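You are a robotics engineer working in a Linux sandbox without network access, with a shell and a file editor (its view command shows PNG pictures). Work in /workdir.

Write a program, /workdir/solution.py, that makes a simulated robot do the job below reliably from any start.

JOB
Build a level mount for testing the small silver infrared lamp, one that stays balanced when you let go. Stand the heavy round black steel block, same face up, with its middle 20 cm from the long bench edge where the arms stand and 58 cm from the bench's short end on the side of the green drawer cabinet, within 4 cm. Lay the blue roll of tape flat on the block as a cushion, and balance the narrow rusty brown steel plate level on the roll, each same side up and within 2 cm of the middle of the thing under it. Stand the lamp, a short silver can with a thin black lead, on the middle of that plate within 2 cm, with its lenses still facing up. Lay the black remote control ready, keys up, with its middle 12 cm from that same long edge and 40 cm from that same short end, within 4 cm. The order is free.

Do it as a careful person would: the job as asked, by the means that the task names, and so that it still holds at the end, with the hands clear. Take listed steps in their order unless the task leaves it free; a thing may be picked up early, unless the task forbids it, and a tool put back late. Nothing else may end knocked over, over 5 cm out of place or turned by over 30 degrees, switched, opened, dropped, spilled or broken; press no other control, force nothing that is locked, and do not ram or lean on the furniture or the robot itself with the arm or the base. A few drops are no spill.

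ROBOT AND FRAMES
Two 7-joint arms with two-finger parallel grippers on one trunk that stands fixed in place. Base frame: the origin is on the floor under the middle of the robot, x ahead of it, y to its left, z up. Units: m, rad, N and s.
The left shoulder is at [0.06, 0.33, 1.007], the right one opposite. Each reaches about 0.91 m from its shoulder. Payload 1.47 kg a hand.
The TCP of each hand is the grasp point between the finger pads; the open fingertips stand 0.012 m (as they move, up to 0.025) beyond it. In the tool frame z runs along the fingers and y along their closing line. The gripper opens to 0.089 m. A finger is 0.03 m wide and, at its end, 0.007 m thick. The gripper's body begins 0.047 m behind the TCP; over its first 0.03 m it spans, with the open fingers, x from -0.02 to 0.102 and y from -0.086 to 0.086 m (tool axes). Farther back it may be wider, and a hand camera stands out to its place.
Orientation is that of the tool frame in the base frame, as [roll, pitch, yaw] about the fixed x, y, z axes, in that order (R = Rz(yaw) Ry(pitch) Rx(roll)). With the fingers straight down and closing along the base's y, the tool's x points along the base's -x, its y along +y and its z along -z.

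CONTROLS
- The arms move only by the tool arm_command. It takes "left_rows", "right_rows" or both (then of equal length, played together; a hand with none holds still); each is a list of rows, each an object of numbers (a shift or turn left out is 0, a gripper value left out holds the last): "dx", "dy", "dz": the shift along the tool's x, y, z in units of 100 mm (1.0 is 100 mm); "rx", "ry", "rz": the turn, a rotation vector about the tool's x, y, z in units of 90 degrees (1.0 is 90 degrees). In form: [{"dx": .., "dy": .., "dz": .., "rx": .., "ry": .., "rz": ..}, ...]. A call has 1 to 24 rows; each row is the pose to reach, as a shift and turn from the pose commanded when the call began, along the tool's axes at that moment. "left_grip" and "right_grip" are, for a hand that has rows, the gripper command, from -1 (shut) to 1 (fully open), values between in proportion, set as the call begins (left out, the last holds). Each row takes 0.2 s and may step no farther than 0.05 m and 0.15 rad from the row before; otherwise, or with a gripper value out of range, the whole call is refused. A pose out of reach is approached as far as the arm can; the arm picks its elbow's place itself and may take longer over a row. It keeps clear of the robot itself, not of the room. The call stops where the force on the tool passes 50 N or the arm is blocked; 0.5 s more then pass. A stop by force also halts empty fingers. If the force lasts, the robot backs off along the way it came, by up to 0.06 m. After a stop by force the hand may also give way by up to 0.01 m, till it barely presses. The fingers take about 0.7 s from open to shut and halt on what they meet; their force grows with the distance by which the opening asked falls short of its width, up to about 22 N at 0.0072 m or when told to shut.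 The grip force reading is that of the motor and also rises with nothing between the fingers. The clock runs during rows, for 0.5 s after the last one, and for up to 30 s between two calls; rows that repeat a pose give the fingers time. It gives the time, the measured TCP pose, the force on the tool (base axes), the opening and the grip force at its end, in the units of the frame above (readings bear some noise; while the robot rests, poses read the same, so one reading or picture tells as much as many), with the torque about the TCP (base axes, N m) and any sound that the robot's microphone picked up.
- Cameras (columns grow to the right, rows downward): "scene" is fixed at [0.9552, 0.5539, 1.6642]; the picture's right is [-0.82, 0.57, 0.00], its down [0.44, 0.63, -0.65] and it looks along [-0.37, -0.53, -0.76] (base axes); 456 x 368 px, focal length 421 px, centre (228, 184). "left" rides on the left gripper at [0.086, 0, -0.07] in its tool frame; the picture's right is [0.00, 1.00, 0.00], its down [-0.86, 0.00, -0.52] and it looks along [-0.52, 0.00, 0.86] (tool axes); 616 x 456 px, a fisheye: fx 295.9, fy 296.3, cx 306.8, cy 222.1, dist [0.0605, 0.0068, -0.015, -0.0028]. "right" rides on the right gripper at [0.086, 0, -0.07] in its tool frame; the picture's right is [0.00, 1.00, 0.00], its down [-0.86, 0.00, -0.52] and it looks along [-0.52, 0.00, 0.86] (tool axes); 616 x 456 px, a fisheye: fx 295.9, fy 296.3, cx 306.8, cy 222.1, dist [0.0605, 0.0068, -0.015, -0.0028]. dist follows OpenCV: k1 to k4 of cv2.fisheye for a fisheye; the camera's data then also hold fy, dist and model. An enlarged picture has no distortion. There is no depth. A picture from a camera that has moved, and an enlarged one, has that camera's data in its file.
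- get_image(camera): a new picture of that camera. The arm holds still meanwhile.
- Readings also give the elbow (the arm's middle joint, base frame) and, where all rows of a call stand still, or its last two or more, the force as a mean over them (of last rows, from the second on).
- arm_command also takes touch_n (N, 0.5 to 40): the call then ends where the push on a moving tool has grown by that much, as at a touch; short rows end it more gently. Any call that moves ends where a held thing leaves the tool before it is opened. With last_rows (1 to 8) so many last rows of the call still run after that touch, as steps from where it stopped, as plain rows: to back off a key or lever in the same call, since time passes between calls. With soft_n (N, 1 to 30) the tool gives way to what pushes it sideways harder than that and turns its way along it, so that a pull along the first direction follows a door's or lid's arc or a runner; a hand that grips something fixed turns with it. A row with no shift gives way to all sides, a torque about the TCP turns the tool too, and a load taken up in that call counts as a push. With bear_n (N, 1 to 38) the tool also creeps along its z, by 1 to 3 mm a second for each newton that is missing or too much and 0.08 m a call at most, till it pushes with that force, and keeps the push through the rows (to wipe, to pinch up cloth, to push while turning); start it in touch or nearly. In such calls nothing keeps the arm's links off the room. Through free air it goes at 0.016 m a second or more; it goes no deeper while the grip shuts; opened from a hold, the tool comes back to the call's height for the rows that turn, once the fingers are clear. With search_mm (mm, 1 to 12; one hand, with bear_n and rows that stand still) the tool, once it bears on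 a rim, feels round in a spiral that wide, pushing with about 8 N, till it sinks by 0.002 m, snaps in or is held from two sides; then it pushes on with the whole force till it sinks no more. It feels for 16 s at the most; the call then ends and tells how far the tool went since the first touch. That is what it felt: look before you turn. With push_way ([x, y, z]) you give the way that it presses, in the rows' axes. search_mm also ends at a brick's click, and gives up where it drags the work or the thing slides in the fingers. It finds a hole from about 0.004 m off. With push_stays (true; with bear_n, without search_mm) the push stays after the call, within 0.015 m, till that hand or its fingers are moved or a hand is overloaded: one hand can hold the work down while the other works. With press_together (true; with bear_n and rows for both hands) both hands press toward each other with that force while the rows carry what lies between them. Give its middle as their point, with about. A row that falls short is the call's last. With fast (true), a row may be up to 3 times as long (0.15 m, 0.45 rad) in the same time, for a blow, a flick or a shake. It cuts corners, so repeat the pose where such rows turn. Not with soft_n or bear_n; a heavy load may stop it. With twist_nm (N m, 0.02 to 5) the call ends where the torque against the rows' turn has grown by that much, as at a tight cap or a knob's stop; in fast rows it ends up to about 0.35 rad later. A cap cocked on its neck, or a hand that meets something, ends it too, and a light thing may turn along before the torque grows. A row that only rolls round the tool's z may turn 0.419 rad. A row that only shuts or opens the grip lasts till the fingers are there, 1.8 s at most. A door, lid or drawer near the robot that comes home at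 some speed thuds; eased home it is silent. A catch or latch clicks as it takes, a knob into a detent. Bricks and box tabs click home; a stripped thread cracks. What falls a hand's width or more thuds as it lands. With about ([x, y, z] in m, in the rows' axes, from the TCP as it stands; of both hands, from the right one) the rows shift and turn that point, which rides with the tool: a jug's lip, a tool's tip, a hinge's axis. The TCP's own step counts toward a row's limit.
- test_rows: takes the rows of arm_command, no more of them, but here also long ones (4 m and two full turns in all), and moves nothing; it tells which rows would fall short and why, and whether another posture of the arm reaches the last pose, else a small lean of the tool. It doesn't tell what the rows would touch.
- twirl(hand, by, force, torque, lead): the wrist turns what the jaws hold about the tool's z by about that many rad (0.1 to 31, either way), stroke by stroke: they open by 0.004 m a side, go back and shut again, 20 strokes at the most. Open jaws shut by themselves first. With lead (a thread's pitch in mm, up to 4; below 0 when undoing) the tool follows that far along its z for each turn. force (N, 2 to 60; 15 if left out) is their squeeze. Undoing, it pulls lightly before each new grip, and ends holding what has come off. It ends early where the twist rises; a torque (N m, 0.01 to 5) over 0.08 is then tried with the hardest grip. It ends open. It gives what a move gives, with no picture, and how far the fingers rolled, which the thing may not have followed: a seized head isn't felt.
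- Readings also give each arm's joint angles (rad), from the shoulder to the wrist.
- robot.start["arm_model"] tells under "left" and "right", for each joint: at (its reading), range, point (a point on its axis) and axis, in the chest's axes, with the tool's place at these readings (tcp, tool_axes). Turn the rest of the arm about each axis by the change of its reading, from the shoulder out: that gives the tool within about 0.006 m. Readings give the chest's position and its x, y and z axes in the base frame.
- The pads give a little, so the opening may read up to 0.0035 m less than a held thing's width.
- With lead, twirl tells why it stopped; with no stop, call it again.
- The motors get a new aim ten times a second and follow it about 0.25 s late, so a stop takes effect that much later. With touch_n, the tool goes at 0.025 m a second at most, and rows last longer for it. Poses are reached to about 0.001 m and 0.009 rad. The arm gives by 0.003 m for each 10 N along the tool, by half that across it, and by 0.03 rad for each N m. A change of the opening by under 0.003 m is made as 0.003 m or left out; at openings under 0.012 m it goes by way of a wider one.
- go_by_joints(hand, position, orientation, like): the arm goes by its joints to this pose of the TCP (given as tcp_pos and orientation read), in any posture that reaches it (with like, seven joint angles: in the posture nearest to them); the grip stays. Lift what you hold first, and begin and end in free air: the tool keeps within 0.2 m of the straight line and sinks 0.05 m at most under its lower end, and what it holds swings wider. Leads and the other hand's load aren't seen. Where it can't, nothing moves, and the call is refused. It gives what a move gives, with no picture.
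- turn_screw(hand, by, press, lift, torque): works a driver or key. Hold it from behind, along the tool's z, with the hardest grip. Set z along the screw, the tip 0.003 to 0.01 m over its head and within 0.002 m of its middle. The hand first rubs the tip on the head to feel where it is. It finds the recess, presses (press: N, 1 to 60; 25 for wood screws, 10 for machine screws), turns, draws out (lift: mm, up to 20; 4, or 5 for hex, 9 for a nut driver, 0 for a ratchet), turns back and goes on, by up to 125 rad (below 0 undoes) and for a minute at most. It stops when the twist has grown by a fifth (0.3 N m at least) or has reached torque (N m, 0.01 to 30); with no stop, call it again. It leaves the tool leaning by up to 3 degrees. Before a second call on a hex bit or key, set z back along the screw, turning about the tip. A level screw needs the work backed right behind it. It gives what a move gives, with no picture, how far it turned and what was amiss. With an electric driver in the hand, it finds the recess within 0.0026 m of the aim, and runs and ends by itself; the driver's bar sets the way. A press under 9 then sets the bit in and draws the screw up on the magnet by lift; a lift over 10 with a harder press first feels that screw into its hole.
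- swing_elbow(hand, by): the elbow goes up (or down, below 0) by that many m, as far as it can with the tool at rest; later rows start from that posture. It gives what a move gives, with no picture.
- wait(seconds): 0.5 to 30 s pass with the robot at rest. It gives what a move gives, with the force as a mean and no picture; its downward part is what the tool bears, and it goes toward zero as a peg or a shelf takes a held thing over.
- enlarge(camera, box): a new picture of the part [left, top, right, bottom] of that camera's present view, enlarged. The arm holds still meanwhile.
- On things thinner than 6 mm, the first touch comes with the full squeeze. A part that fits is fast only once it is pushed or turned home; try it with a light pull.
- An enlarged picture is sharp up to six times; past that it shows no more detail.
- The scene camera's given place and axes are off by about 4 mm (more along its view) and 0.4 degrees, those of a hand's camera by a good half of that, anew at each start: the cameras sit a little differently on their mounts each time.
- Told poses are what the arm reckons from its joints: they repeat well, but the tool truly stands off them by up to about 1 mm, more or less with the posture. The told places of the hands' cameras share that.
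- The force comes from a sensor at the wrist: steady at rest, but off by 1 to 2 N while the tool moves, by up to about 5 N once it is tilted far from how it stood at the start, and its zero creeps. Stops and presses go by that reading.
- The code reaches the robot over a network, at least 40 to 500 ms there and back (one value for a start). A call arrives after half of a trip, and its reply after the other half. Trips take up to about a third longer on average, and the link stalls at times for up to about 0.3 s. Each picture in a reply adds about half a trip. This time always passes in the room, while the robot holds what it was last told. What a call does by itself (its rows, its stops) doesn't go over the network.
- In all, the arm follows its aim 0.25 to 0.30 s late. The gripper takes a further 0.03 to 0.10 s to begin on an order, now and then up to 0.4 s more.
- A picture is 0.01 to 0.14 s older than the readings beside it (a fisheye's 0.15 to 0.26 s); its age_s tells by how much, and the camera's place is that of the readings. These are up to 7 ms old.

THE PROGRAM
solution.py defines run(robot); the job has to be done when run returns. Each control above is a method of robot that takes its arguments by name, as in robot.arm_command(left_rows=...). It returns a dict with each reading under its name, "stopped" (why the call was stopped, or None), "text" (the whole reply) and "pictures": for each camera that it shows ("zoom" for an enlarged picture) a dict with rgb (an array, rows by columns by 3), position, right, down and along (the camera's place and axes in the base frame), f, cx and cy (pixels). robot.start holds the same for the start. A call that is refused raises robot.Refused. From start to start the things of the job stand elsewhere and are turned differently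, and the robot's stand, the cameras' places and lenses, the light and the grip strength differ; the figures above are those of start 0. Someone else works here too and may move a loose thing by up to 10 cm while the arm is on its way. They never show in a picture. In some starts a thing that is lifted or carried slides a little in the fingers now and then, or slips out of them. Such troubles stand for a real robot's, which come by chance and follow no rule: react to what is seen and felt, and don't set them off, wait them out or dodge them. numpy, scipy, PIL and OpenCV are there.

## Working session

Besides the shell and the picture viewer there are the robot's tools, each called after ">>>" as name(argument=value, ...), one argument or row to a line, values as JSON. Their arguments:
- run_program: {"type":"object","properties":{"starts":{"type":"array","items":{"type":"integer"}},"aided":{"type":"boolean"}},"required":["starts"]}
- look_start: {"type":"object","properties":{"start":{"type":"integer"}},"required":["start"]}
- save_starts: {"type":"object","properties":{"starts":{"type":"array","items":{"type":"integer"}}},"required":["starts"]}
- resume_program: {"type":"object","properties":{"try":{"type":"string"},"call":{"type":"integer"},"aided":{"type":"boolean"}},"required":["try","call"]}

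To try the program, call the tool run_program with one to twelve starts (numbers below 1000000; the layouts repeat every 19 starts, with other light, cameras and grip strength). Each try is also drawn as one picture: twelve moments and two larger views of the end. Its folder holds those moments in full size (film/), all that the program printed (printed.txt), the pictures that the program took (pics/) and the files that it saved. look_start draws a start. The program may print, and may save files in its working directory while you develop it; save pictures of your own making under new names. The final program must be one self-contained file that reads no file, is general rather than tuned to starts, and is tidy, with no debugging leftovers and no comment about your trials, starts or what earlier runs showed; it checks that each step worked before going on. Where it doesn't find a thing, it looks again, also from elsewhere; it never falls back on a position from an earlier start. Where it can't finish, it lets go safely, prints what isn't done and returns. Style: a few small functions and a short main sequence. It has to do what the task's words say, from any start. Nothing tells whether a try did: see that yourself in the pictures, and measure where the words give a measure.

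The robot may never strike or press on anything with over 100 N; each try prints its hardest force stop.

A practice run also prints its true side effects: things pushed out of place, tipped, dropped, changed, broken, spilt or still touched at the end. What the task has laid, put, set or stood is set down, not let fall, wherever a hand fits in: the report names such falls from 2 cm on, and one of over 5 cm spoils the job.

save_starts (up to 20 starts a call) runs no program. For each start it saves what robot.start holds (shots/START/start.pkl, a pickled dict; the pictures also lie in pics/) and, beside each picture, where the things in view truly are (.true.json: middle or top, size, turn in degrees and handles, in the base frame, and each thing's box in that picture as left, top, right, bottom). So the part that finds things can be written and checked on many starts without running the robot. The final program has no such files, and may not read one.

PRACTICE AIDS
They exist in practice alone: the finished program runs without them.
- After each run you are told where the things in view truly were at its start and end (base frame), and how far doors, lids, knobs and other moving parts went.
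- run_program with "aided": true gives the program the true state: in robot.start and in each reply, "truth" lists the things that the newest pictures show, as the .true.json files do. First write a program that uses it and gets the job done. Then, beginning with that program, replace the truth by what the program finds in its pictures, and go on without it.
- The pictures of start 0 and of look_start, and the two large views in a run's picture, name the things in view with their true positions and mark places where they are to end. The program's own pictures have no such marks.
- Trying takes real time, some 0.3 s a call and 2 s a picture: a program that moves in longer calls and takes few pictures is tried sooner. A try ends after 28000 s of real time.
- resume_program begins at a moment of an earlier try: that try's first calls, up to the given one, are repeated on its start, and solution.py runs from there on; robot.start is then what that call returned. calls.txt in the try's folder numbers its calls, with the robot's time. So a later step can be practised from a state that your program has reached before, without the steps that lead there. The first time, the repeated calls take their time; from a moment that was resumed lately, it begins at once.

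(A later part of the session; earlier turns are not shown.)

```bash
cd /workdir; sed "s/'//g; s/stopped in row.*/STOP/" runs/006_start0/log.txt | grep -v TEXT | tail -32 | cut -c1-170; grep TEXT runs/006_start0/log.txt | head -2 | cut -c1-400
```

```text
180.6    l 1  [0.5143, -0.0267, 1.0099] F [-0.3, -0.2, -0.2] w 0.0884 q [1.7, 0.0, -1.1, 2.1, 0.1, 0.5, -0.0]  
184.2    l 11  [0.6293, 0.3688, 1.0469] F [-0.3, -0.1, -0.1] w 0.0884 q [1.4, -0.2, -1.4, 2.0, -0.4, 0.6, 0.3]  
184.2 match 24 infrared lamp r 0.16 base 0.86 score 0.71 ([0.668, 0.373], 62) (err, [0.0, -4.0], z, 0.873, tilt, 0)
184.2 match 24 infrared lamp r 0.16 base 0.919 score 0.36 ([0.741, 0.448], 57) (err, [73.0, 71.0], z, 0.873, tilt, 0)
188.9    l 6  [0.5872, 0.1385, 1.0521] F [-0.4, -0.1, 0.3] w 0.0884 q [1.6, -0.2, -1.2, 2.1, -0.3, 0.7, 0.2]  
188.9 match 25 steel plate r 0.16 base 0.86 score 0.49 ([0.639, 0.12], 151) (err, [11.0, -5.0], z, 0.913, tilt, 0)
188.9 match 25 steel plate r 0.16 base 0.913 score 0.81 ([0.626, 0.123], 150) (err, [-2.0, -2.0], z, 0.913, tilt, 0)
191.3    l 7  [0.6975, 0.3814, 1.01] F [-0.6, -0.8, 0.3] w 0.0884 q [0.4, 0.8, -0.9, 1.0, 0.6, 1.6, -0.1]  
192.2    l 1  [0.6973, 0.3843, 0.9858] F [-0.8, 0.3, 0.0] w 0.0884 q [0.4, 0.8, -1.0, 1.1, 0.6, 1.5, -0.1]  
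192.2 match 26 infrared lamp r 0.012 base 0.86 score 0.52 ([0.672, 0.373], 63) (err, [4.0, -4.0], z, 0.873, tilt, 0)
192.2 PLAN infrared lamp left yaw/lean/end [-28.0, 0.0, -28.0] off 0 lift 0.934 end [0.626, 0.123] cpu 0.0
194.2    l 2  [0.6979, 0.3821, 1.0094] F [-0.3, -0.2, -0.1] w 0.0884 q [0.4, 0.8, -1.0, 1.0, 0.6, 1.6, -0.1]  
195.4    l 3 {left_grip: 0.9101123595505618} [0.6978, 0.3824, 1.0094] F [-0.1, -0.3, 0.0] w 0.0844 q [0.4, 0.8, -1.0, 1.0, 0.6, 1.6, -0.1]  
197.6    l 7  [0.6683, 0.373, 1.0107] F [-0.5, 0.0, -0.3] w 0.0844 q [0.5, 0.6, -0.9, 1.2, 0.5, 1.5, -0.8]  
198.6    l 2  [0.6686, 0.3732, 0.9596] F [-0.2, -0.3, -0.1] w 0.0844 q [0.5, 0.7, -0.9, 1.4, 0.5, 1.3, -0.8]  
198.6 match 27 infrared lamp r 0.02 base 0.86 score 0.59 ([0.67, 0.371], 58) (err, [2.0, -6.0], z, 0.873, tilt, 0)
199.8    l 2 {touch_n: 6} [0.6691, 0.3722, 0.9509] F [-0.4, -0.2, 0.2] w 0.0844 q [0.5, 0.7, -0.9, 1.4, 0.5, 1.3, -0.8]  
202.9    l 12 {touch_n: 6} [0.6693, 0.3731, 0.9058] F [-0.3, -0.3, -0.3] w 0.0844 q [0.6, 0.7, -0.9, 1.5, 0.6, 1.2, -0.9]  
204.5    l 3 {left_grip: -1.0} [0.6689, 0.3729, 0.9059] F [0.1, -0.2, -0.2] w 0.0609 q [0.6, 0.7, -0.9, 1.5, 0.6, 1.2, -0.9]  
206.5    l 7  [0.6692, 0.3723, 0.9794] F [-0.3, 0.0, -2.2] w 0.0609 q [0.5, 0.6, -0.9, 1.3, 0.5, 1.4, -0.8]  
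208.9    l 9  [0.6108, 0.2209, 0.9789] F [-0.5, 0.1, -1.9] w 0.0609 q [1.0, 0.5, -0.9, 1.6, 0.4, 1.3, -0.5]  
208.9 match 28 steel plate r 0.03 base 0.913 score 0.85 ([0.625, 0.122], 150) (err, [-3.0, -3.0], z, 0.913, tilt, 0)
211.2    l 7  [0.6265, 0.1226, 0.979] F [-0.2, -0.3, -2.1] w 0.0609 q [1.0, 0.6, -0.9, 1.4, 0.5, 1.4, -0.4]  
212.0    l 1 {touch_n: 4} [0.6238, 0.1209, 0.9768] F [-0.2, -0.1, -1.8] w 0.0609 q [1.0, 0.6, -0.9, 1.4, 0.5, 1.3, -0.4]  
215.0    l 18 {touch_n: 3} [0.6246, 0.121, 0.9646] F [-0.4, -0.2, -1.8] w 0.0609 q [1.0, 0.6, -0.9, 1.4, 0.5, 1.3, -0.4] STOP
216.4    l 3 {left_grip: 0.9101123595505618} [0.6247, 0.121, 0.9646] F [-0.4, -0.2, -0.3] w 0.0853 q [1.0, 0.6, -0.9, 1.4, 0.5, 1.3, -0.4]  
218.2    l 6  [0.6247, 0.122, 1.03] F [-0.3, -0.2, 0.0] w 0.0853 q [0.9, 0.6, -0.8, 1.2, 0.4, 1.5, -0.4]  
220.0    l 5  [0.5864, 0.135, 1.1049] F [-0.4, -0.1, -0.1] w 0.0853 q [1.4, -0.2, -1.0, 1.9, -0.2, 0.8, 0.2]  
220.0 match 29 infrared lamp r 0.16 base 0.86 score 0.27 ([0.615, 0.118], 80) (err, [-7.0, -5.0], z, 0.931, tilt, 1)
220.0 match 29 infrared lamp r 0.16 base 0.919 score 0.66 ([0.623, 0.121], 62) (err, [1.0, -2.0], z, 0.931, tilt, 1)
220.0 SAY Done.
223.5    l 11  [0.3222, 0.4733, 1.1774] F [-0.1, -0.5, 0.0] w 0.0853 q [0.7, -1.0, -0.5, 2.0, -0.6, 1.8, 0.7]  
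52.0 TEXT ["left joints allow a turn about the tool's z of: [4.014, -3.665]", "stopped in row 12 (left hand): the force on the tool changed by as much as was asked; the commanded pose now lies on the row's line, as far along as the tool got"]
92.3 TEXT ["right joints allow a turn about the tool's z of: [3.84, -4.363]", "stopped in row 12 (right hand): the force on the tool changed by as much as was asked; the commanded pose now lies on the row's line, as far along as the tool got"]
```

>>> run_program(
  starts=[2,3,4,7,9,11,15,18],
  aided=true,
)

```text
start 2: the program ran to its end; ended at 231 s after 144 calls; force stops 0; side effects: none; picture: runs/007_start2/film.png
truly, at the start (base frame, m): round steel block middle [0.465, -0.49, 0.877], turned 63.0 degrees; test area top [0.304, -0.417, 0.86], turned -135.0 degrees; insulating tape middle [0.526, -0.649, 0.872], turned 68.0 degrees; rusty steel plate middle [0.246, -0.447, 0.863], turned -135.0 degrees; infrared lamp middle [0.633, -0.241, 0.895], turned -135.0 degrees; remote control middle [0.643, -0.343, 0.866], turned -135.0 degrees; pink power jack middle [0.451, -0.095, 0.866], turned 146.0 degrees; camera B2 video jack middle [0.461, -0.086, 0.867], turned 135.0 degrees; camera stand middle [0.489, -0.144, 0.893], turned to -0.0 degrees (shut 0.0, open 70.0); black power lead middle [0.474, -0.111, 0.869]; black video lead middle [0.478, -0.108, 0.868]; extension jack middle [0.41, -0.207, 0.866], turned 128.0 degrees; wing nut middle [0.505, -0.166, 0.873], turned to -0.0 degrees (shut 0.0, open 90.0); bullet camera middle [0.547, -0.145, 0.892], turned -149.0 degrees; camera stand middle [0.591, -0.069, 0.891], turned to 4.6 degrees (shut 0.0, open 70.0); wing nut middle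 [0.607, -0.095, 0.91], turned to 0.0 degrees (shut 0.0, open 90.0)
truly, at the end (base frame, m): round steel block middle [0.43, -0.386, 0.877], turned 66.0 degrees; test area top [0.304, -0.417, 0.86], turned -135.0 degrees; insulating tape middle [0.429, -0.387, 0.903], turned 90.0 degrees; rusty steel plate middle [0.426, -0.387, 0.916], turned -172.0 degrees; infrared lamp middle [0.429, -0.385, 0.953], turned -136.0 degrees; remote control middle [0.248, -0.458, 0.866], turned -134.0 degrees; lamp bracket middle [0.429, -0.385, 0.928], turned to 0.7 degrees (shut 0.0, open 80.0); recorder switch middle [0.298, -0.642, 0.887], turned to -12.0 degrees (shut -12.0, open 12.0); erase button middle [0.296, -0.684, 0.911], slid to -0.0 (shut 0.0, open 0.002); snapshot button middle [0.321, -0.71, 0.911], slid to -0.0 (shut 0.0, open 0.002); black video test lead middle [0.476, -0.607, 0.874]; record button middle [0.346, -0.735, 0.911], slid to -0.0 (shut 0.0, open 0.002); test recorder middle [0.311, -0.757, 0.962], turned 135.0 degrees; extension plug middle [0.422, -0.259, 0.865], turned -59.0 degrees; coupler's grey jack middle [0.115, -0.61, 0.867], turned 45.0 degrees; black power lead middle [0.508, -0.272, 0.888]
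truly, parts that move: camera stand turns from 0 (shut) to 70 (open) degrees: -0 at the start, -0 to -0 on the way, -0 at the end; wing nut turns from 0 (shut) to 90 (open) degrees: -0 at the start, -0 to -0 on the way, -0 at the end; camera stand turns from 0 (shut) to 70 (open) degrees: 4.6 at the start, 4.6 to 4.6 on the way, 4.6 at the end; wing nut turns from 0 (shut) to 90 (open) degrees: 0 at the start, 0 to 0 on the way, 0 at the end; recorder switch turns from -12 (shut) to 12 (open) degrees: -12 at the start, -12 to -12 on the way, -12 at the end; erase button slides from 0 (shut) to 2 (open) mm: -0 at the start, -0 to -0 on the way, -0 at the end; snapshot button slides from 0 (shut) to 2 (open) mm: -0 at the start, -0 to -0 on the way, -0 at the end; record button slides from 0 (shut) to 2 (open) mm: -0 at the start, -0 to -0 on the way, -0 at the end
Trying again: the fingers missed the steel plate
Done.

start 3: the program ran to its end; ended at 305 s after 191 calls; force stops 0; side effects: none; picture: runs/007_start3/film.png
truly, at the start (base frame, m): round steel block middle [0.802, 0.105, 0.877], turned 106.0 degrees; test area top [0.51, 0.02, 0.86], turned -90.0 degrees; insulating tape middle [0.637, -0.007, 0.873], turned -17.0 degrees; rusty steel plate middle [0.458, -0.016, 0.863], turned -90.0 degrees; infrared lamp middle [0.618, 0.377, 0.895], turned -90.0 degrees; remote control middle [0.697, 0.312, 0.866], turned -90.0 degrees; extension jack middle [0.436, 0.244, 0.866], turned 173.0 degrees; camera stand middle [0.448, 0.344, 0.893], turned to -0.0 degrees (shut 0.0, open 70.0); pink power jack middle [0.386, 0.351, 0.866], turned -169.0 degrees; extension plug middle [0.481, 0.215, 0.865], turned -14.0 degrees; camera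 B2 video jack middle [0.387, 0.366, 0.867], turned -180.0 degrees; black power lead middle [0.414, 0.356, 0.869]; black video lead middle [0.414, 0.362, 0.868]; wing nut middle [0.475, 0.34, 0.873], turned to -0.0 degrees (shut 0.0, open 90.0); coupler's grey jack middle [0.513, -0.25, 0.867], turned 90.0 degrees; black extension lead middle [0.497, 0.288, 0.863]
truly, at the end (base frame, m): round steel block middle [0.579, 0.133, 0.877], turned 105.0 degrees; test area top [0.51, 0.02, 0.86], turned -90.0 degrees; insulating tape middle [0.581, 0.131, 0.903], turned -16.0 degrees; rusty steel plate middle [0.584, 0.131, 0.916], turned -21.0 degrees; infrared lamp middle [0.579, 0.13, 0.953], turned -91.0 degrees; remote control middle [0.498, -0.046, 0.866], turned -120.0 degrees; wing nut middle [0.496, 0.462, 0.91], turned to 0.0 degrees (shut 0.0, open 90.0); camera stand middle [0.466, 0.469, 0.891], turned to 4.6 degrees (shut 0.0, open 70.0); camera B2 video jack middle [0.387, 0.366, 0.867], turned -180.0 degrees; camera stand middle [0.448, 0.344, 0.893], turned to -0.0 degrees (shut 0.0, open 70.0); pink power jack middle [0.386, 0.351, 0.866], turned -169.0 degrees; bullet camera middle [0.489, 0.385, 0.892], turned -104.0 degrees; black power lead middle [0.414, 0.356, 0.869]; black video lead middle [0.473, 0.524, 0.872]; camera B1 video jack middle [0.44, 0.566, 0.867], turned 67.0 degrees; bullet camera middle [0.513, 0.504, 0.892], turned -113.0 degrees
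truly, parts that move: camera stand turns from 0 (shut) to 70 (open) degrees: -0 at the start, -0 to -0 on the way, -0 at the end; wing nut turns from 0 (shut) to 90 (open) degrees: -0 at the start, -0 to -0 on the way, 0 at the end; camera stand turns from 0 (shut) to 70 (open) degrees: 4.6 at the start, 4.6 to 4.6 on the way, 4.6 at the end; camera stand turns from 0 (shut) to 70 (open) degrees: -0 at the start, -0 to -0 on the way, -0 at the end; recorder switch turns from -12 (shut) to 12 (open) degrees: -12 at the start, -12 to -12 on the way, -12 at the end; erase button slides from 0 (shut) to 2 (open) mm: -0 at the start, -0 to -0 on the way, -0 at the end; snapshot button slides from 0 (shut) to 2 (open) mm: -0 at the start, -0 to -0 on the way, -0 at the end; wing nut turns from 0 (shut) to 90 (open) degrees: -0 at the start, -0 to -0 on the way, -0 at the end
Trying again: carrying the steel plate failed (stopped in row 5 (left hand): the held thing left the tool; the commanded pose is now the measured one)
Trying again: the fingers missed the steel plate
Trying again: carrying the steel plate failed (stopped in row 4 (left hand): the held thing left the tool; the commanded pose is now the measured one)
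Trying again: carrying the steel plate failed (stopped in row 4 (left hand): the held thing left the tool; the commanded pose is now the measured one)
Done.

start 4: the program ran to its end; ended at 241 s after 134 calls; force stops 0; side effects: none; picture: runs/007_start4/film.png
truly, at the start (base frame, m): round steel block middle [0.721, -0.172, 0.88], turned 161.0 degrees; test area top [0.56, -0.13, 0.86], turned -90.0 degrees; insulating tape middle [0.888, -0.07, 0.872], turned -154.0 degrees; rusty steel plate middle [0.525, -0.254, 0.863], turned -90.0 degrees; infrared lamp middle [0.668, 0.227, 0.895], turned -90.0 degrees; remote control middle [0.62, 0.088, 0.866], turned -177.0 degrees; camera stand middle [0.498, 0.194, 0.893], turned to -0.0 degrees (shut 0.0, open 70.0); pink power jack middle [0.436, 0.201, 0.866], turned -169.0 degrees; extension jack middle [0.486, 0.093, 0.866], turned 173.0 degrees; camera B2 video jack middle [0.437, 0.215, 0.867], turned 180.0 degrees; black power lead middle [0.464, 0.206, 0.869]; black video lead middle [0.464, 0.212, 0.868]; coupler's grey jack middle [0.563, -0.4, 0.867], turned 90.0 degrees; wing nut middle [0.525, 0.189, 0.873], turned to -0.0 degrees (shut 0.0, open 90.0); marker pen middle [0.478, -0.46, 0.869], turned -87.0 degrees; extension plug middle [0.531, 0.065, 0.865], turned -14.0 degrees
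truly, at the end (base frame, m): round steel block middle [0.629, -0.02, 0.877], turned 161.0 degrees; test area top [0.56, -0.13, 0.86], turned -90.0 degrees; insulating tape middle [0.63, -0.019, 0.903], turned -157.0 degrees; rusty steel plate middle [0.629, -0.022, 0.916], turned -126.0 degrees; infrared lamp middle [0.629, -0.019, 0.953], turned -90.0 degrees; remote control middle [0.548, -0.2, 0.866], turned -150.0 degrees; small hook middle [0.459, 0.576, 0.886], turned -90.0 degrees; thin black lead middle [0.478, 0.579, 0.889]; marker pen middle [0.478, -0.46, 0.869], turned -87.0 degrees; white terminal plug middle [0.516, 0.494, 0.889], turned 123.0 degrees; big hank's outer power plug middle [0.52, 0.477, 0.887], turned 91.0 degrees; big hank's power jack middle [0.501, 0.557, 0.887], turned -36.0 degrees; thin white lead middle [0.505, 0.544, 0.883]; camera B1 video jack middle [0.49, 0.416, 0.867], turned 67.0 degrees; red power jack middle [0.497, 0.428, 0.867], turned 142.0 degrees; big hank's outer white video plug middle [0.537, 0.494, 0.89], turned 75.0 degrees
truly, parts that move: camera stand turns from 0 (shut) to 70 (open) degrees: -0 at the start, -0 to 4.6 on the way, 4.6 at the end; wing nut turns from 0 (shut) to 90 (open) degrees: -0 at the start, -0 to -0 on the way, -0 at the end; recorder switch turns from -12 (shut) to 12 (open) degrees: -12 at the start, -12 to -12 on the way, -12 at the end; erase button slides from 0 (shut) to 2 (open) mm: -0 at the start, -0 to -0 on the way, -0 at the end; snapshot button slides from 0 (shut) to 2 (open) mm: -0 at the start, -0 to -0 on the way, -0 at the end; blue down key slides from 0 (shut) to 1 (open) mm: -0 at the start, -0 to -0 on the way, -0 at the end; wing nut turns from 0 (shut) to 90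 (open) degrees: -0 at the start, -0 to -0 on the way, -0 at the end; blue right key slides from 0 (shut) to 1 (open) mm: -0 at the start, -0 to -0 on the way, -0 at the end
Done.

start 7: the program ran to its end; ended at 395 s after 231 calls; force stops 0; side effects: rusty plate was dropped, not set down; picture: runs/007_start7/film.png
truly, at the start (base frame, m): round steel block middle [0.738, -0.016, 0.879], turned 108.0 degrees; test area top [0.61, -0.03, 0.86], turned -90.0 degrees; insulating tape middle [0.863, -0.088, 0.872], turned 36.0 degrees; rusty steel plate middle [0.664, -0.096, 0.863], turned -90.0 degrees; infrared lamp middle [0.718, 0.327, 0.895], turned -90.0 degrees; remote control middle [0.797, 0.262, 0.866], turned -90.0 degrees; extension jack middle [0.536, 0.193, 0.866], turned 173.0 degrees; pink power jack middle [0.486, 0.301, 0.866], turned -169.0 degrees; camera stand middle [0.548, 0.294, 0.893], turned to -0.0 degrees (shut 0.0, open 70.0); camera B2 video jack middle [0.487, 0.315, 0.867], turned 180.0 degrees; extension plug middle [0.581, 0.165, 0.865], turned -14.0 degrees; wing nut middle [0.575, 0.289, 0.873], turned to -0.0 degrees (shut 0.0, open 90.0); black extension lead middle [0.597, 0.237, 0.863]; bullet camera middle [0.589, 0.335, 0.892], turned -104.0 degrees; marker pen middle [0.528, -0.36, 0.869], turned -87.0 degrees; coupler's grey jack middle [0.613, -0.3, 0.867], turned 90.0 degrees
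truly, at the end (base frame, m): round steel block middle [0.676, 0.08, 0.877], turned 109.0 degrees; test area top [0.61, -0.03, 0.86], turned -90.0 degrees; insulating tape middle [0.678, 0.086, 0.903], turned 30.0 degrees; rusty steel plate middle [0.682, 0.015, 0.865], turned -131.0 degrees; infrared lamp middle [0.718, 0.327, 0.895], turned -90.0 degrees; remote control middle [0.797, 0.262, 0.866], turned -90.0 degrees; camera stand middle [0.567, 0.419, 0.891], turned to 4.6 degrees (shut 0.0, open 70.0); camera B1 video jack middle [0.54, 0.515, 0.867], turned 67.0 degrees; camera B2 video jack middle [0.487, 0.315, 0.867], turned 180.0 degrees; red power jack middle [0.547, 0.528, 0.867], turned 142.0 degrees; wing nut middle [0.596, 0.411, 0.91], turned to 0.0 degrees (shut 0.0, open 90.0); marker pen middle [0.528, -0.36, 0.869], turned -87.0 degrees; pink power jack middle [0.486, 0.301, 0.866], turned -169.0 degrees; big hank's outer power plug middle [0.57, 0.577, 0.887], turned 91.0 degrees; white terminal plug middle [0.566, 0.594, 0.889], turned 123.0 degrees; black power lead middle [0.514, 0.306, 0.869]
truly, parts that move: camera stand turns from 0 (shut) to 70 (open) degrees: -0 at the start, -0 to 4.6 on the way, 4.6 at the end; wing nut turns from 0 (shut) to 90 (open) degrees: -0 at the start, -0 to -0 on the way, 0 at the end; recorder switch turns from -12 (shut) to 12 (open) degrees: -12 at the start, -12 to -12 on the way, -12 at the end; erase button slides from 0 (shut) to 2 (open) mm: -0 at the start, -0 to -0 on the way, -0 at the end; snapshot button slides from 0 (shut) to 2 (open) mm: -0 at the start, -0 to -0 on the way, -0 at the end; record button slides from 0 (shut) to 2 (open) mm: -0 at the start, -0 to -0 on the way, -0 at the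 end; wing nut turns from 0 (shut) to 90 (open) degrees: -0 at the start, -0 to -0 on the way, -0 at the end; wing nut turns from 0 (shut) to 90 (open) degrees: 0 at the start, 0 to 0 on the way, 0 at the end
Trying again: carrying the roll of tape failed (stopped in row 6 (right hand): the held thing left the tool; the commanded pose is now the measured one)
Trying again: carrying the steel plate failed (stopped in row 5 (right hand): the held thing left the tool; the commanded pose is now the measured one)
Trying again: a finger met something beside the steel plate
Trying again: a finger met something beside the steel plate
Trying again: a finger met something beside the steel plate
Trying again: a finger met something beside the steel plate
Trying again: a finger met something beside the steel plate
Trying again: a finger met something beside the steel plate
Not finished: the steel plate couldn't be brought to its place

start 9: the program ran to its end; ended at 245 s after 130 calls; force stops 0; side effects: none; picture: runs/007_start9/film.png
truly, at the start (base frame, m): round steel block middle [0.804, -0.055, 0.881], turned 78.0 degrees; test area top [0.51, -0.08, 0.86], turned -90.0 degrees; insulating tape middle [0.67, -0.165, 0.869], turned -18.0 degrees; rusty steel plate middle [0.584, -0.22, 0.863], turned -90.0 degrees; infrared lamp middle [0.618, 0.277, 0.895], turned -90.0 degrees; remote control middle [0.697, 0.212, 0.866], turned -90.0 degrees; extension jack middle [0.436, 0.143, 0.866], turned 173.0 degrees; camera stand middle [0.448, 0.244, 0.893], turned to -0.0 degrees (shut 0.0, open 70.0); extension plug middle [0.481, 0.115, 0.865], turned -14.0 degrees; pink power jack middle [0.386, 0.251, 0.866], turned -169.0 degrees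; black power lead middle [0.414, 0.256, 0.869]; coupler's grey jack middle [0.513, -0.35, 0.867], turned 90.0 degrees; wing nut middle [0.475, 0.239, 0.873], turned to -0.0 degrees (shut 0.0, open 90.0); black video lead middle [0.414, 0.262, 0.868]; camera B2 video jack middle [0.387, 0.265, 0.867], turned 180.0 degrees; marker pen middle [0.428, -0.41, 0.869], turned -87.0 degrees
truly, at the end (base frame, m): round steel block middle [0.579, 0.031, 0.877], turned 93.0 degrees; test area top [0.51, -0.08, 0.86], turned -90.0 degrees; insulating tape middle [0.582, 0.031, 0.903], turned -17.0 degrees; rusty steel plate middle [0.58, 0.03, 0.916], turned -126.0 degrees; infrared lamp middle [0.577, 0.028, 0.953], turned -91.0 degrees; remote control middle [0.498, -0.152, 0.866], turned -120.0 degrees; white terminal plug middle [0.466, 0.544, 0.889], turned 123.0 degrees; big hank's outer power plug middle [0.47, 0.527, 0.887], turned 91.0 degrees; camera B1 video jack middle [0.44, 0.466, 0.867], turned 67.0 degrees; marker pen middle [0.428, -0.41, 0.869], turned -87.0 degrees; red power jack middle [0.447, 0.478, 0.867], turned 142.0 degrees; camera stand middle [0.467, 0.369, 0.891], turned to 4.6 degrees (shut 0.0, open 70.0); wing nut middle [0.496, 0.362, 0.91], turned to 0.0 degrees (shut 0.0, open 90.0); big hank's outer white video plug middle [0.487, 0.544, 0.89], turned 75.0 degrees; small hook middle [0.409, 0.626, 0.886], turned -90.0 degrees; thin white lead middle [0.506, 0.513, 0.892]
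truly, parts that move: camera stand turns from 0 (shut) to 70 (open) degrees: -0 at the start, -0 to 4.6 on the way, 4.6 at the end; wing nut turns from 0 (shut) to 90 (open) degrees: -0 at the start, -0 to -0 on the way, 0 at the end; recorder switch turns from -12 (shut) to 12 (open) degrees: -12 at the start, -12 to -12 on the way, -12 at the end; erase button slides from 0 (shut) to 2 (open) mm: -0 at the start, -0 to -0 on the way, -0 at the end; snapshot button slides from 0 (shut) to 2 (open) mm: -0 at the start, -0 to -0 on the way, -0 at the end; wing nut turns from 0 (shut) to 90 (open) degrees: -0 at the start, -0 to -0 on the way, -0 at the end; wing nut turns from 0 (shut) to 90 (open) degrees: 0 at the start, 0 to 0 on the way, 0 at the end; lamp bracket turns from 0 (shut) to 80 (open) degrees: 0 at the start, -0.8 to 0 on the way, -0.8 at the end
Done.

start 11: the program ran to its end; ended at 236 s after 133 calls; force stops 0; side effects: none; picture: runs/007_start11/film.png
truly, at the start (base frame, m): round steel block middle [0.83, -0.165, 0.877], turned -24.0 degrees; test area top [0.56, -0.13, 0.86], turned -90.0 degrees; insulating tape middle [0.714, -0.144, 0.873], turned -114.0 degrees; rusty steel plate middle [0.474, -0.133, 0.863], turned -90.0 degrees; infrared lamp middle [0.668, 0.227, 0.895], turned -90.0 degrees; remote control middle [0.747, 0.162, 0.866], turned -90.0 degrees; camera stand middle [0.498, 0.194, 0.893], turned to -0.0 degrees (shut 0.0, open 70.0); pink power jack middle [0.436, 0.201, 0.866], turned -169.0 degrees; camera B2 video jack middle [0.437, 0.215, 0.867], turned 180.0 degrees; extension jack middle [0.486, 0.093, 0.866], turned 173.0 degrees; black power lead middle [0.464, 0.206, 0.869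]; black video lead middle [0.464, 0.212, 0.868]; wing nut middle [0.525, 0.189, 0.873], turned to -0.0 degrees (shut 0.0, open 90.0); bullet camera middle [0.539, 0.235, 0.892], turned -104.0 degrees; extension plug middle [0.531, 0.065, 0.865], turned -14.0 degrees; black extension lead middle [0.547, 0.138, 0.863]
truly, at the end (base frame, m): round steel block middle [0.626, -0.021, 0.877], turned -25.0 degrees; test area top [0.56, -0.13, 0.86], turned -90.0 degrees; insulating tape middle [0.628, -0.021, 0.903], turned -116.0 degrees; rusty steel plate middle [0.627, -0.023, 0.916], turned -127.0 degrees; infrared lamp middle [0.626, -0.02, 0.953], turned -90.0 degrees; remote control middle [0.549, -0.203, 0.866], turned -120.0 degrees; small hook middle [0.459, 0.576, 0.886], turned -90.0 degrees; thin black lead middle [0.478, 0.579, 0.889]; marker pen middle [0.478, -0.46, 0.869], turned -87.0 degrees; white terminal plug middle [0.516, 0.494, 0.889], turned 123.0 degrees; big hank's outer power plug middle [0.52, 0.477, 0.887], turned 91.0 degrees; big hank's power jack middle [0.501, 0.557, 0.887], turned -36.0 degrees; thin white lead middle [0.505, 0.544, 0.883]; camera B1 video jack middle [0.49, 0.416, 0.867], turned 67.0 degrees; red power jack middle [0.497, 0.428, 0.867], turned 142.0 degrees; big hank's outer white video plug middle [0.537, 0.494, 0.89], turned 75.0 degrees
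truly, parts that move: camera stand turns from 0 (shut) to 70 (open) degrees: -0 at the start, -0 to 4.6 on the way, 4.6 at the end; wing nut turns from 0 (shut) to 90 (open) degrees: -0 at the start, -0 to -0 on the way, -0 at the end; recorder switch turns from -12 (shut) to 12 (open) degrees: -12 at the start, -12 to -12 on the way, -12 at the end; erase button slides from 0 (shut) to 2 (open) mm: -0 at the start, -0 to -0 on the way, -0 at the end; snapshot button slides from 0 (shut) to 2 (open) mm: -0 at the start, -0 to -0 on the way, -0 at the end; wing nut turns from 0 (shut) to 90 (open) degrees: -0 at the start, -0 to -0 on the way, -0 at the end; wing nut turns from 0 (shut) to 90 (open) degrees: 0 at the start, 0 to 0 on the way, 0 at the end; lamp bracket turns from 0 (shut) to 80 (open) degrees: 0 at the start, -0.6 to 0 on the way, -0.6 at the end
Done.

start 15: the program ran to its end; ended at 210 s after 135 calls; force stops 0; side effects: none; picture: runs/007_start15/film.png
truly, at the start (base frame, m): round steel block middle [0.618, 0.526, 0.877], turned 103.0 degrees; test area top [0.452, 0.34, 0.86], turned -45.0 degrees; insulating tape middle [0.687, 0.474, 0.872], turned 23.0 degrees; rusty steel plate middle [0.387, 0.285, 0.863], turned -45.0 degrees; infrared lamp middle [0.276, 0.668, 0.895], turned -45.0 degrees; remote control middle [0.378, 0.679, 0.866], turned -45.0 degrees; extension plug middle [0.294, 0.457, 0.865], turned 31.0 degrees; extension jack middle [0.242, 0.445, 0.866], turned -142.0 degrees; camera stand middle [0.179, 0.525, 0.893], turned to -0.0 degrees (shut 0.0, open 70.0); black extension lead middle [0.254, 0.52, 0.863]; marker pen middle [0.628, 0.048, 0.869], turned -42.0 degrees; bullet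 camera middle [0.18, 0.583, 0.892], turned -59.0 degrees; black power lead middle [0.146, 0.509, 0.869]; black video lead middle [0.143, 0.513, 0.868]; pink power jack middle [0.131, 0.486, 0.866], turned -124.0 degrees; black power lead middle [0.385, 0.598, 0.88]
truly, at the end (base frame, m): round steel block middle [0.422, 0.465, 0.877], turned 99.0 degrees; test area top [0.452, 0.34, 0.86], turned -45.0 degrees; insulating tape middle [0.421, 0.465, 0.903], turned 26.0 degrees; rusty steel plate middle [0.421, 0.47, 0.916], turned 23.0 degrees; infrared lamp middle [0.419, 0.47, 0.953], turned -45.0 degrees; remote control middle [0.493, 0.281, 0.866], turned -90.0 degrees; lamp bracket middle [0.419, 0.47, 0.928], turned to 0.6 degrees (shut 0.0, open 80.0); black power lead middle [0.308, 0.547, 0.888]; extension plug middle [0.294, 0.457, 0.865], turned 31.0 degrees; extension jack middle [0.242, 0.445, 0.866], turned -142.0 degrees; camera stand middle [0.179, 0.525, 0.893], turned to -0.0 degrees (shut 0.0, open 70.0); black extension lead middle [0.254, 0.52, 0.863]; black power lead middle [0.385, 0.598, 0.88]; wing nut middle [0.201, 0.54, 0.873], turned to -0.0 degrees (shut 0.0, open 90.0); small black plug middle [0.376, 0.583, 0.865], turned -117.0 degrees; bullet camera middle [0.18, 0.583, 0.892], turned -59.0 degrees
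truly, parts that move: camera stand turns from 0 (shut) to 70 (open) degrees: -0 at the start, -0 to -0 on the way, -0 at the end; log key slides from 0 (shut) to 1 (open) mm: -0 at the start, -0 to -0 on the way, -0 at the end; zoom key slides from 0 (shut) to 1 (open) mm: -0 at the start, -0 to -0 on the way, -0 at the end; info key slides from 0 (shut) to 1 (open) mm: -0 at the start, -0 to -0 on the way, -0 at the end; erase button slides from 0 (shut) to 2 (open) mm: -0 at the start, -0 to -0 on the way, -0 at the end; recorder switch turns from -12 (shut) to 12 (open) degrees: -12 at the start, -12 to -12 on the way, -12 at the end; snapshot button slides from 0 (shut) to 2 (open) mm: -0 at the start, -0 to -0 on the way, -0 at the end; camera stand turns from 0 (shut) to 70 (open) degrees: -0 at the start, -0 to -0 on the way, -0 at the end
Trying again: the fingers missed the steel plate
Done.

start 18: the program ran to its end; ended at 421 s after 220 calls; force stops 0; side effects: none; picture: runs/007_start18/film.png
truly, at the start (base frame, m): round steel block middle [0.82, -0.063, 0.879], turned -46.0 degrees; test area top [0.56, -0.08, 0.86], turned -90.0 degrees; insulating tape middle [0.888, -0.126, 0.871], turned -88.0 degrees; rusty steel plate middle [0.563, -0.119, 0.863], turned -90.0 degrees; infrared lamp middle [0.668, 0.277, 0.895], turned -90.0 degrees; remote control middle [0.747, 0.212, 0.866], turned -90.0 degrees; extension jack middle [0.486, 0.143, 0.866], turned 173.0 degrees; camera stand middle [0.498, 0.244, 0.893], turned to -0.0 degrees (shut 0.0, open 70.0); pink power jack middle [0.436, 0.251, 0.866], turned -169.0 degrees; camera B2 video jack middle [0.437, 0.265, 0.867], turned 180.0 degrees; black power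 lead middle [0.464, 0.256, 0.869]; black video lead middle [0.464, 0.262, 0.868]; extension plug middle [0.531, 0.115, 0.865], turned -14.0 degrees; wing nut middle [0.525, 0.239, 0.873], turned to -0.0 degrees (shut 0.0, open 90.0); black extension lead middle [0.547, 0.188, 0.863]; bullet camera middle [0.539, 0.285, 0.892], turned -104.0 degrees
truly, at the end (base frame, m): round steel block middle [0.627, 0.027, 0.877], turned -46.0 degrees; test area top [0.56, -0.08, 0.86], turned -90.0 degrees; insulating tape middle [0.629, 0.03, 0.903], turned -89.0 degrees; rusty steel plate middle [0.634, 0.029, 0.916], turned -36.0 degrees; infrared lamp middle [0.632, 0.032, 0.953], turned -91.0 degrees; remote control middle [0.546, -0.15, 0.866], turned -120.0 degrees; marker pen middle [0.478, -0.41, 0.869], turned -87.0 degrees; camera B1 video jack middle [0.49, 0.466, 0.867], turned 67.0 degrees; white terminal plug middle [0.516, 0.544, 0.889], turned 123.0 degrees; red power jack middle [0.497, 0.478, 0.867], turned 142.0 degrees; big hank's outer power plug middle [0.52, 0.527, 0.887], turned 91.0 degrees; small hook middle [0.459, 0.626, 0.886], turned -90.0 degrees; camera stand middle [0.517, 0.369, 0.891], turned to 4.6 degrees (shut 0.0, open 70.0); thin black lead middle [0.478, 0.629, 0.889]; big hank's outer white video plug middle [0.537, 0.544, 0.89], turned 75.0 degrees; thin white lead middle [0.505, 0.594, 0.883]
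truly, parts that move: camera stand turns from 0 (shut) to 70 (open) degrees: -0 at the start, -0 to 4.6 on the way, 4.6 at the end; wing nut turns from 0 (shut) to 90 (open) degrees: -0 at the start, -0 to -0 on the way, -0 at the end; recorder switch turns from -12 (shut) to 12 (open) degrees: -12 at the start, -12 to -12 on the way, -12 at the end; erase button slides from 0 (shut) to 2 (open) mm: -0 at the start, -0 to -0 on the way, -0 at the end; snapshot button slides from 0 (shut) to 2 (open) mm: -0 at the start, -0 to -0 on the way, -0 at the end; record button slides from 0 (shut) to 2 (open) mm: -0 at the start, -0 to -0 on the way, -0 at the end; wing nut turns from 0 (shut) to 90 (open) degrees: -0 at the start, -0 to -0 on the way, -0 at the end; wing nut turns from 0 (shut) to 90 (open) degrees: 0 at the start, 0 to 0 on the way, 0 at the end
Trying again: the fingers missed the steel plate
Trying again: carrying the steel plate failed (stopped in row 3 (left hand): the held thing left the tool; the commanded pose is now the measured one)
Trying again: carrying the remote control failed (stopped in row 5 (left hand): the held thing left the tool; the commanded pose is now the measured one)
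Trying again: the fingers missed the infrared lamp
Trying again: the fingers missed the infrared lamp
Done.
```

```bash
cd /workdir && cat src/a_head.py src/b_things.py src/c_vision.py
```

```text
"""Builds a level mount (block, tape, plate), stands the lamp on it and lays the remote ready.

Things are found by fitting their outlines in the hand cameras' pictures. Each one is gripped
from above, carried low, set down by touch and then looked at again.
"""
from collections import namedtuple
from itertools import product

import cv2
import numpy as np
from scipy.spatial.transform import Rotation

BENCH_Z = 0.86            # height of the bench top
TRIM = 0.017              # width of the teal strip along the bench's long edge
BLOCK_SPOT = (0.20, 0.58)     # from the long edge, from the short end
REMOTE_SPOT = (0.12, 0.40)
TRAVEL_Z = BENCH_Z + 0.15    # the TCP height at which an empty hand clears the things on the bench
OPEN = 0.089              # widest opening of the gripper
CAMERA = np.array([0.086, 0.0, -0.07])    # the hand camera in the tool frame
UP = np.array([0.0, 0.0, 1.0])

Pose = namedtuple("Pose", "xy yaw base")   # a thing's middle, long axis and the height of its foot


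class Trouble(Exception):
    """A step didn't work out."""


def heading(yaw):
    return np.array([np.cos(yaw), np.sin(yaw)])


def wrap(angle, period=2 * np.pi):
    return (angle + period / 2) % period - period / 2


def distance(a, b):
    return float(np.linalg.norm(np.subtract(a[:2], b[:2])))


# ---------------------------------------------------------------- the things

def circle(radius, count, middle=(0.0, 0.0), sign=1.0):
    """Outline points as rows of x, y and the outward normal (inward with sign -1)."""
    normals = heading(np.arange(count) * 2 * np.pi / count).T
    return np.hstack([np.add(middle, radius * normals), sign * normals])


def rectangle(length, width):
    sides = [(t * length, s * width / 2, 0, s) for s in (-1, 1) for t in np.linspace(-0.45, 0.45, 16)]
    ends = [(s * length / 2, t * width, s, 0) for s in (-1, 1) for t in np.linspace(-0.38, 0.38, 8)]
    return np.array(sides + ends)


# length, width, height: its size; the width is what the fingers span
# period:  the turn after which it looks the same (0 for a round thing)
# walls, marks: outline points of its silhouette, and of what is seen on its top face
# tone:    weights of lightness and blueness under which it stands out at those points
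# colour, patch: a test of lightness and blueness, and the ring (radii, share) that has to pass it
# sure:    the fit that counts as having found it
# tips:    how high above its foot the fingertips take it
Thing = namedtuple("Thing", "name length width height period walls marks tone colour patch sure tips")
NONE = np.zeros((0, 4))
LENSES = [circle(0.0088, 12, middle) for middle in product((-0.0113, 0.0113), repeat=2)]

BLOCK = Thing("steel block", 0.058, 0.058, 0.034, 0, circle(0.0292, 48), NONE, (-1, 0),
              lambda light, blue: (light < -0.6) & (abs(blue - 0.15) < 0.55), (0, 0.024, 0.85), 0.5, 0.010)
TAPE = Thing("roll of tape", 0.062, 0.062, 0.019, 0, circle(0.031, 48), NONE, (0, 1),
             lambda light, blue: blue > 0.55, (0.022, 0.029, 0.6), 0.55, 0.006)
PLATE = Thing("steel plate", 0.103, 0.0425, 0.006, np.pi, rectangle(0.103, 0.0425), NONE, (-0.6, -0.8),
              lambda light, blue: (light < -0.3) & (blue < -0.3), (0.008, 0.019, 0.6), 0.55, 0.001)
REMOTE = Thing("remote control", 0.111, 0.039, 0.013, np.pi, rectangle(0.111, 0.0385), NONE, (-1, 0),
               lambda light, blue: blue > 0.55, (0, 0.013, 0.35), 0.55, 0.002)
LAMP = Thing("infrared lamp", 0.061, 0.061, 0.055, np.pi / 2, NONE,
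             np.vstack(LENSES + [circle(0.026, 24, sign=-1.0)]), (1, 0),
             lambda light, blue: cv2.morphologyEx(light, cv2.MORPH_GRADIENT, np.ones((9, 9))) > 0.5,
             (0, 0.024, 0.6), 0.47, 0.025)


# ---------------------------------------------------------------- seeing

def project(picture, points):
    """Pixel places of points of the base frame."""
    rays = points - picture["position"]
    x, y, z = (rays @ picture[axis] for axis in ("right", "down", "along"))
    off_axis = np.hypot(x, y) + 1e-9
    angle = np.minimum(np.arctan2(off_axis, z), 1.35)
    if "dist" in picture:
        radius = angle * np.polyval([*picture["dist"][::-1], 1.0], angle ** 2)
    else:
        radius = np.tan(angle)
    return np.stack([picture["cx"] + picture["f"] * radius * x / off_axis,
                     picture["cy"] + picture.get("fy", picture["f"]) * radius * y / off_axis], -1)


class View:
    """A picture as lightness, blueness and greenness, each relative to the pale sheet on the bench."""

    def __init__(self, picture, hand_parts=()):
        self.picture = picture
        rgb = cv2.GaussianBlur(picture["rgb"].astype(np.float32), (0, 0), 0.6) + 6.0
        grey = rgb.mean(2)
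        rgb /= np.median(rgb[grey >= np.percentile(grey, 70)], 0)
        seen = np.ones(grey.shape, np.float32)
        for part in hand_parts:
            cv2.fillConvexPoly(seen, cv2.convexHull(project(picture, part).astype(np.int32)), 0)
        self.layers = np.dstack([np.log(rgb.mean(2)), np.log(rgb[..., 2] / rgb[..., 0]),
                                 np.log(rgb[..., 1] / rgb[..., 0]), cv2.erode(seen, np.ones((9, 9)))])

    def at(self, xy, z):
        """Lightness, blueness, greenness and visibility at a grid of places on a level plane."""
        pixels = project(self.picture, np.dstack([xy, np.full(xy.shape[:2], z)])).astype(np.float32)
        light, blue, green, seen = cv2.split(cv2.remap(self.layers, pixels, None, cv2.INTER_LINEAR))
        return light, blue, green, seen > 0.99


def grid(middle, half, step):
    """A square of places; rows run along x and columns along y."""
    ticks = np.arange(-round(half / step), round(half / step) + 1) * step
    return np.dstack(np.meshgrid(middle[0] + ticks, middle[1] + ticks, indexing="ij"))


def outline_fit(thing, slope, corner, camera, top, places, yaw):
    """How well the thing's outline follows the edges of a top view (1 mm a pixel), at each place."""
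    outline = np.vstack([thing.walls, thing.marks])
    turn = np.array([heading(yaw), heading(yaw + np.pi / 2)])
    points, normals = places[:, None] + outline[:, :2] @ turn, outline[:, 2:] @ turn
    to_camera = camera[:2] - points
    facing = ((to_camera * normals).sum(-1) > 0) & (np.arange(len(outline)) < len(thing.walls))
    points += facing[..., None] * to_camera * thing.height / (camera[2] - top + thing.height)
    cells = np.clip(np.rint((points - corner) * 1000).astype(int), 0, len(slope) - 1)
    return -(slope[cells[..., 0], cells[..., 1]] * normals).sum(-1).mean(1)


def match(thing, view, near, radius, base):
    """The score (up to 1) and the pose of the best fit within radius of near."""
    top = base + thing.height
    xy = grid(near, radius + 0.09, 0.001)
    light, blue, _, seen = view.at(xy, top)
    inner, outer, share = thing.patch
    ring = np.linalg.norm(grid((0, 0), outer, 0.001), axis=2)
    ring = ((ring >= inner) & (ring <= outer)).astype(np.float32)
    likely = cv2.filter2D((thing.colour(light, blue) & seen).astype(np.float32), -1, ring / ring.sum())
    places = xy[::2, ::2][((likely > share) & (np.linalg.norm(xy - near, axis=2) < radius))[::2, ::2]]
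    if not len(places):
        return 0.0, None
    tone = cv2.GaussianBlur(thing.tone[0] * light + thing.tone[1] * blue, (0, 0), 1.2)
    slope = np.dstack(np.gradient(tone)) * cv2.erode(seen.astype(np.uint8), np.ones((7, 7)))[..., None]
    slope /= np.linalg.norm(slope, axis=2, keepdims=True) + 0.04

    def best(places, yaws):
        fits = [outline_fit(thing, slope, xy[0, 0], view.picture["position"], top, places, yaw) for yaw in yaws]
        i, k = np.unravel_index(np.argmax(fits), np.shape(fits))
        return float(fits[i][k]), Pose(places[k], yaws[i], base)

    _, rough = best(places, np.arange(0, thing.period or 0.01, np.radians(5)))
    return best(grid(rough.xy, 0.003, 0.0005).reshape(-1, 2),
                rough.yaw + np.radians(np.arange(-4, 4.1, 0.5) if thing.period else [0.0]))
```

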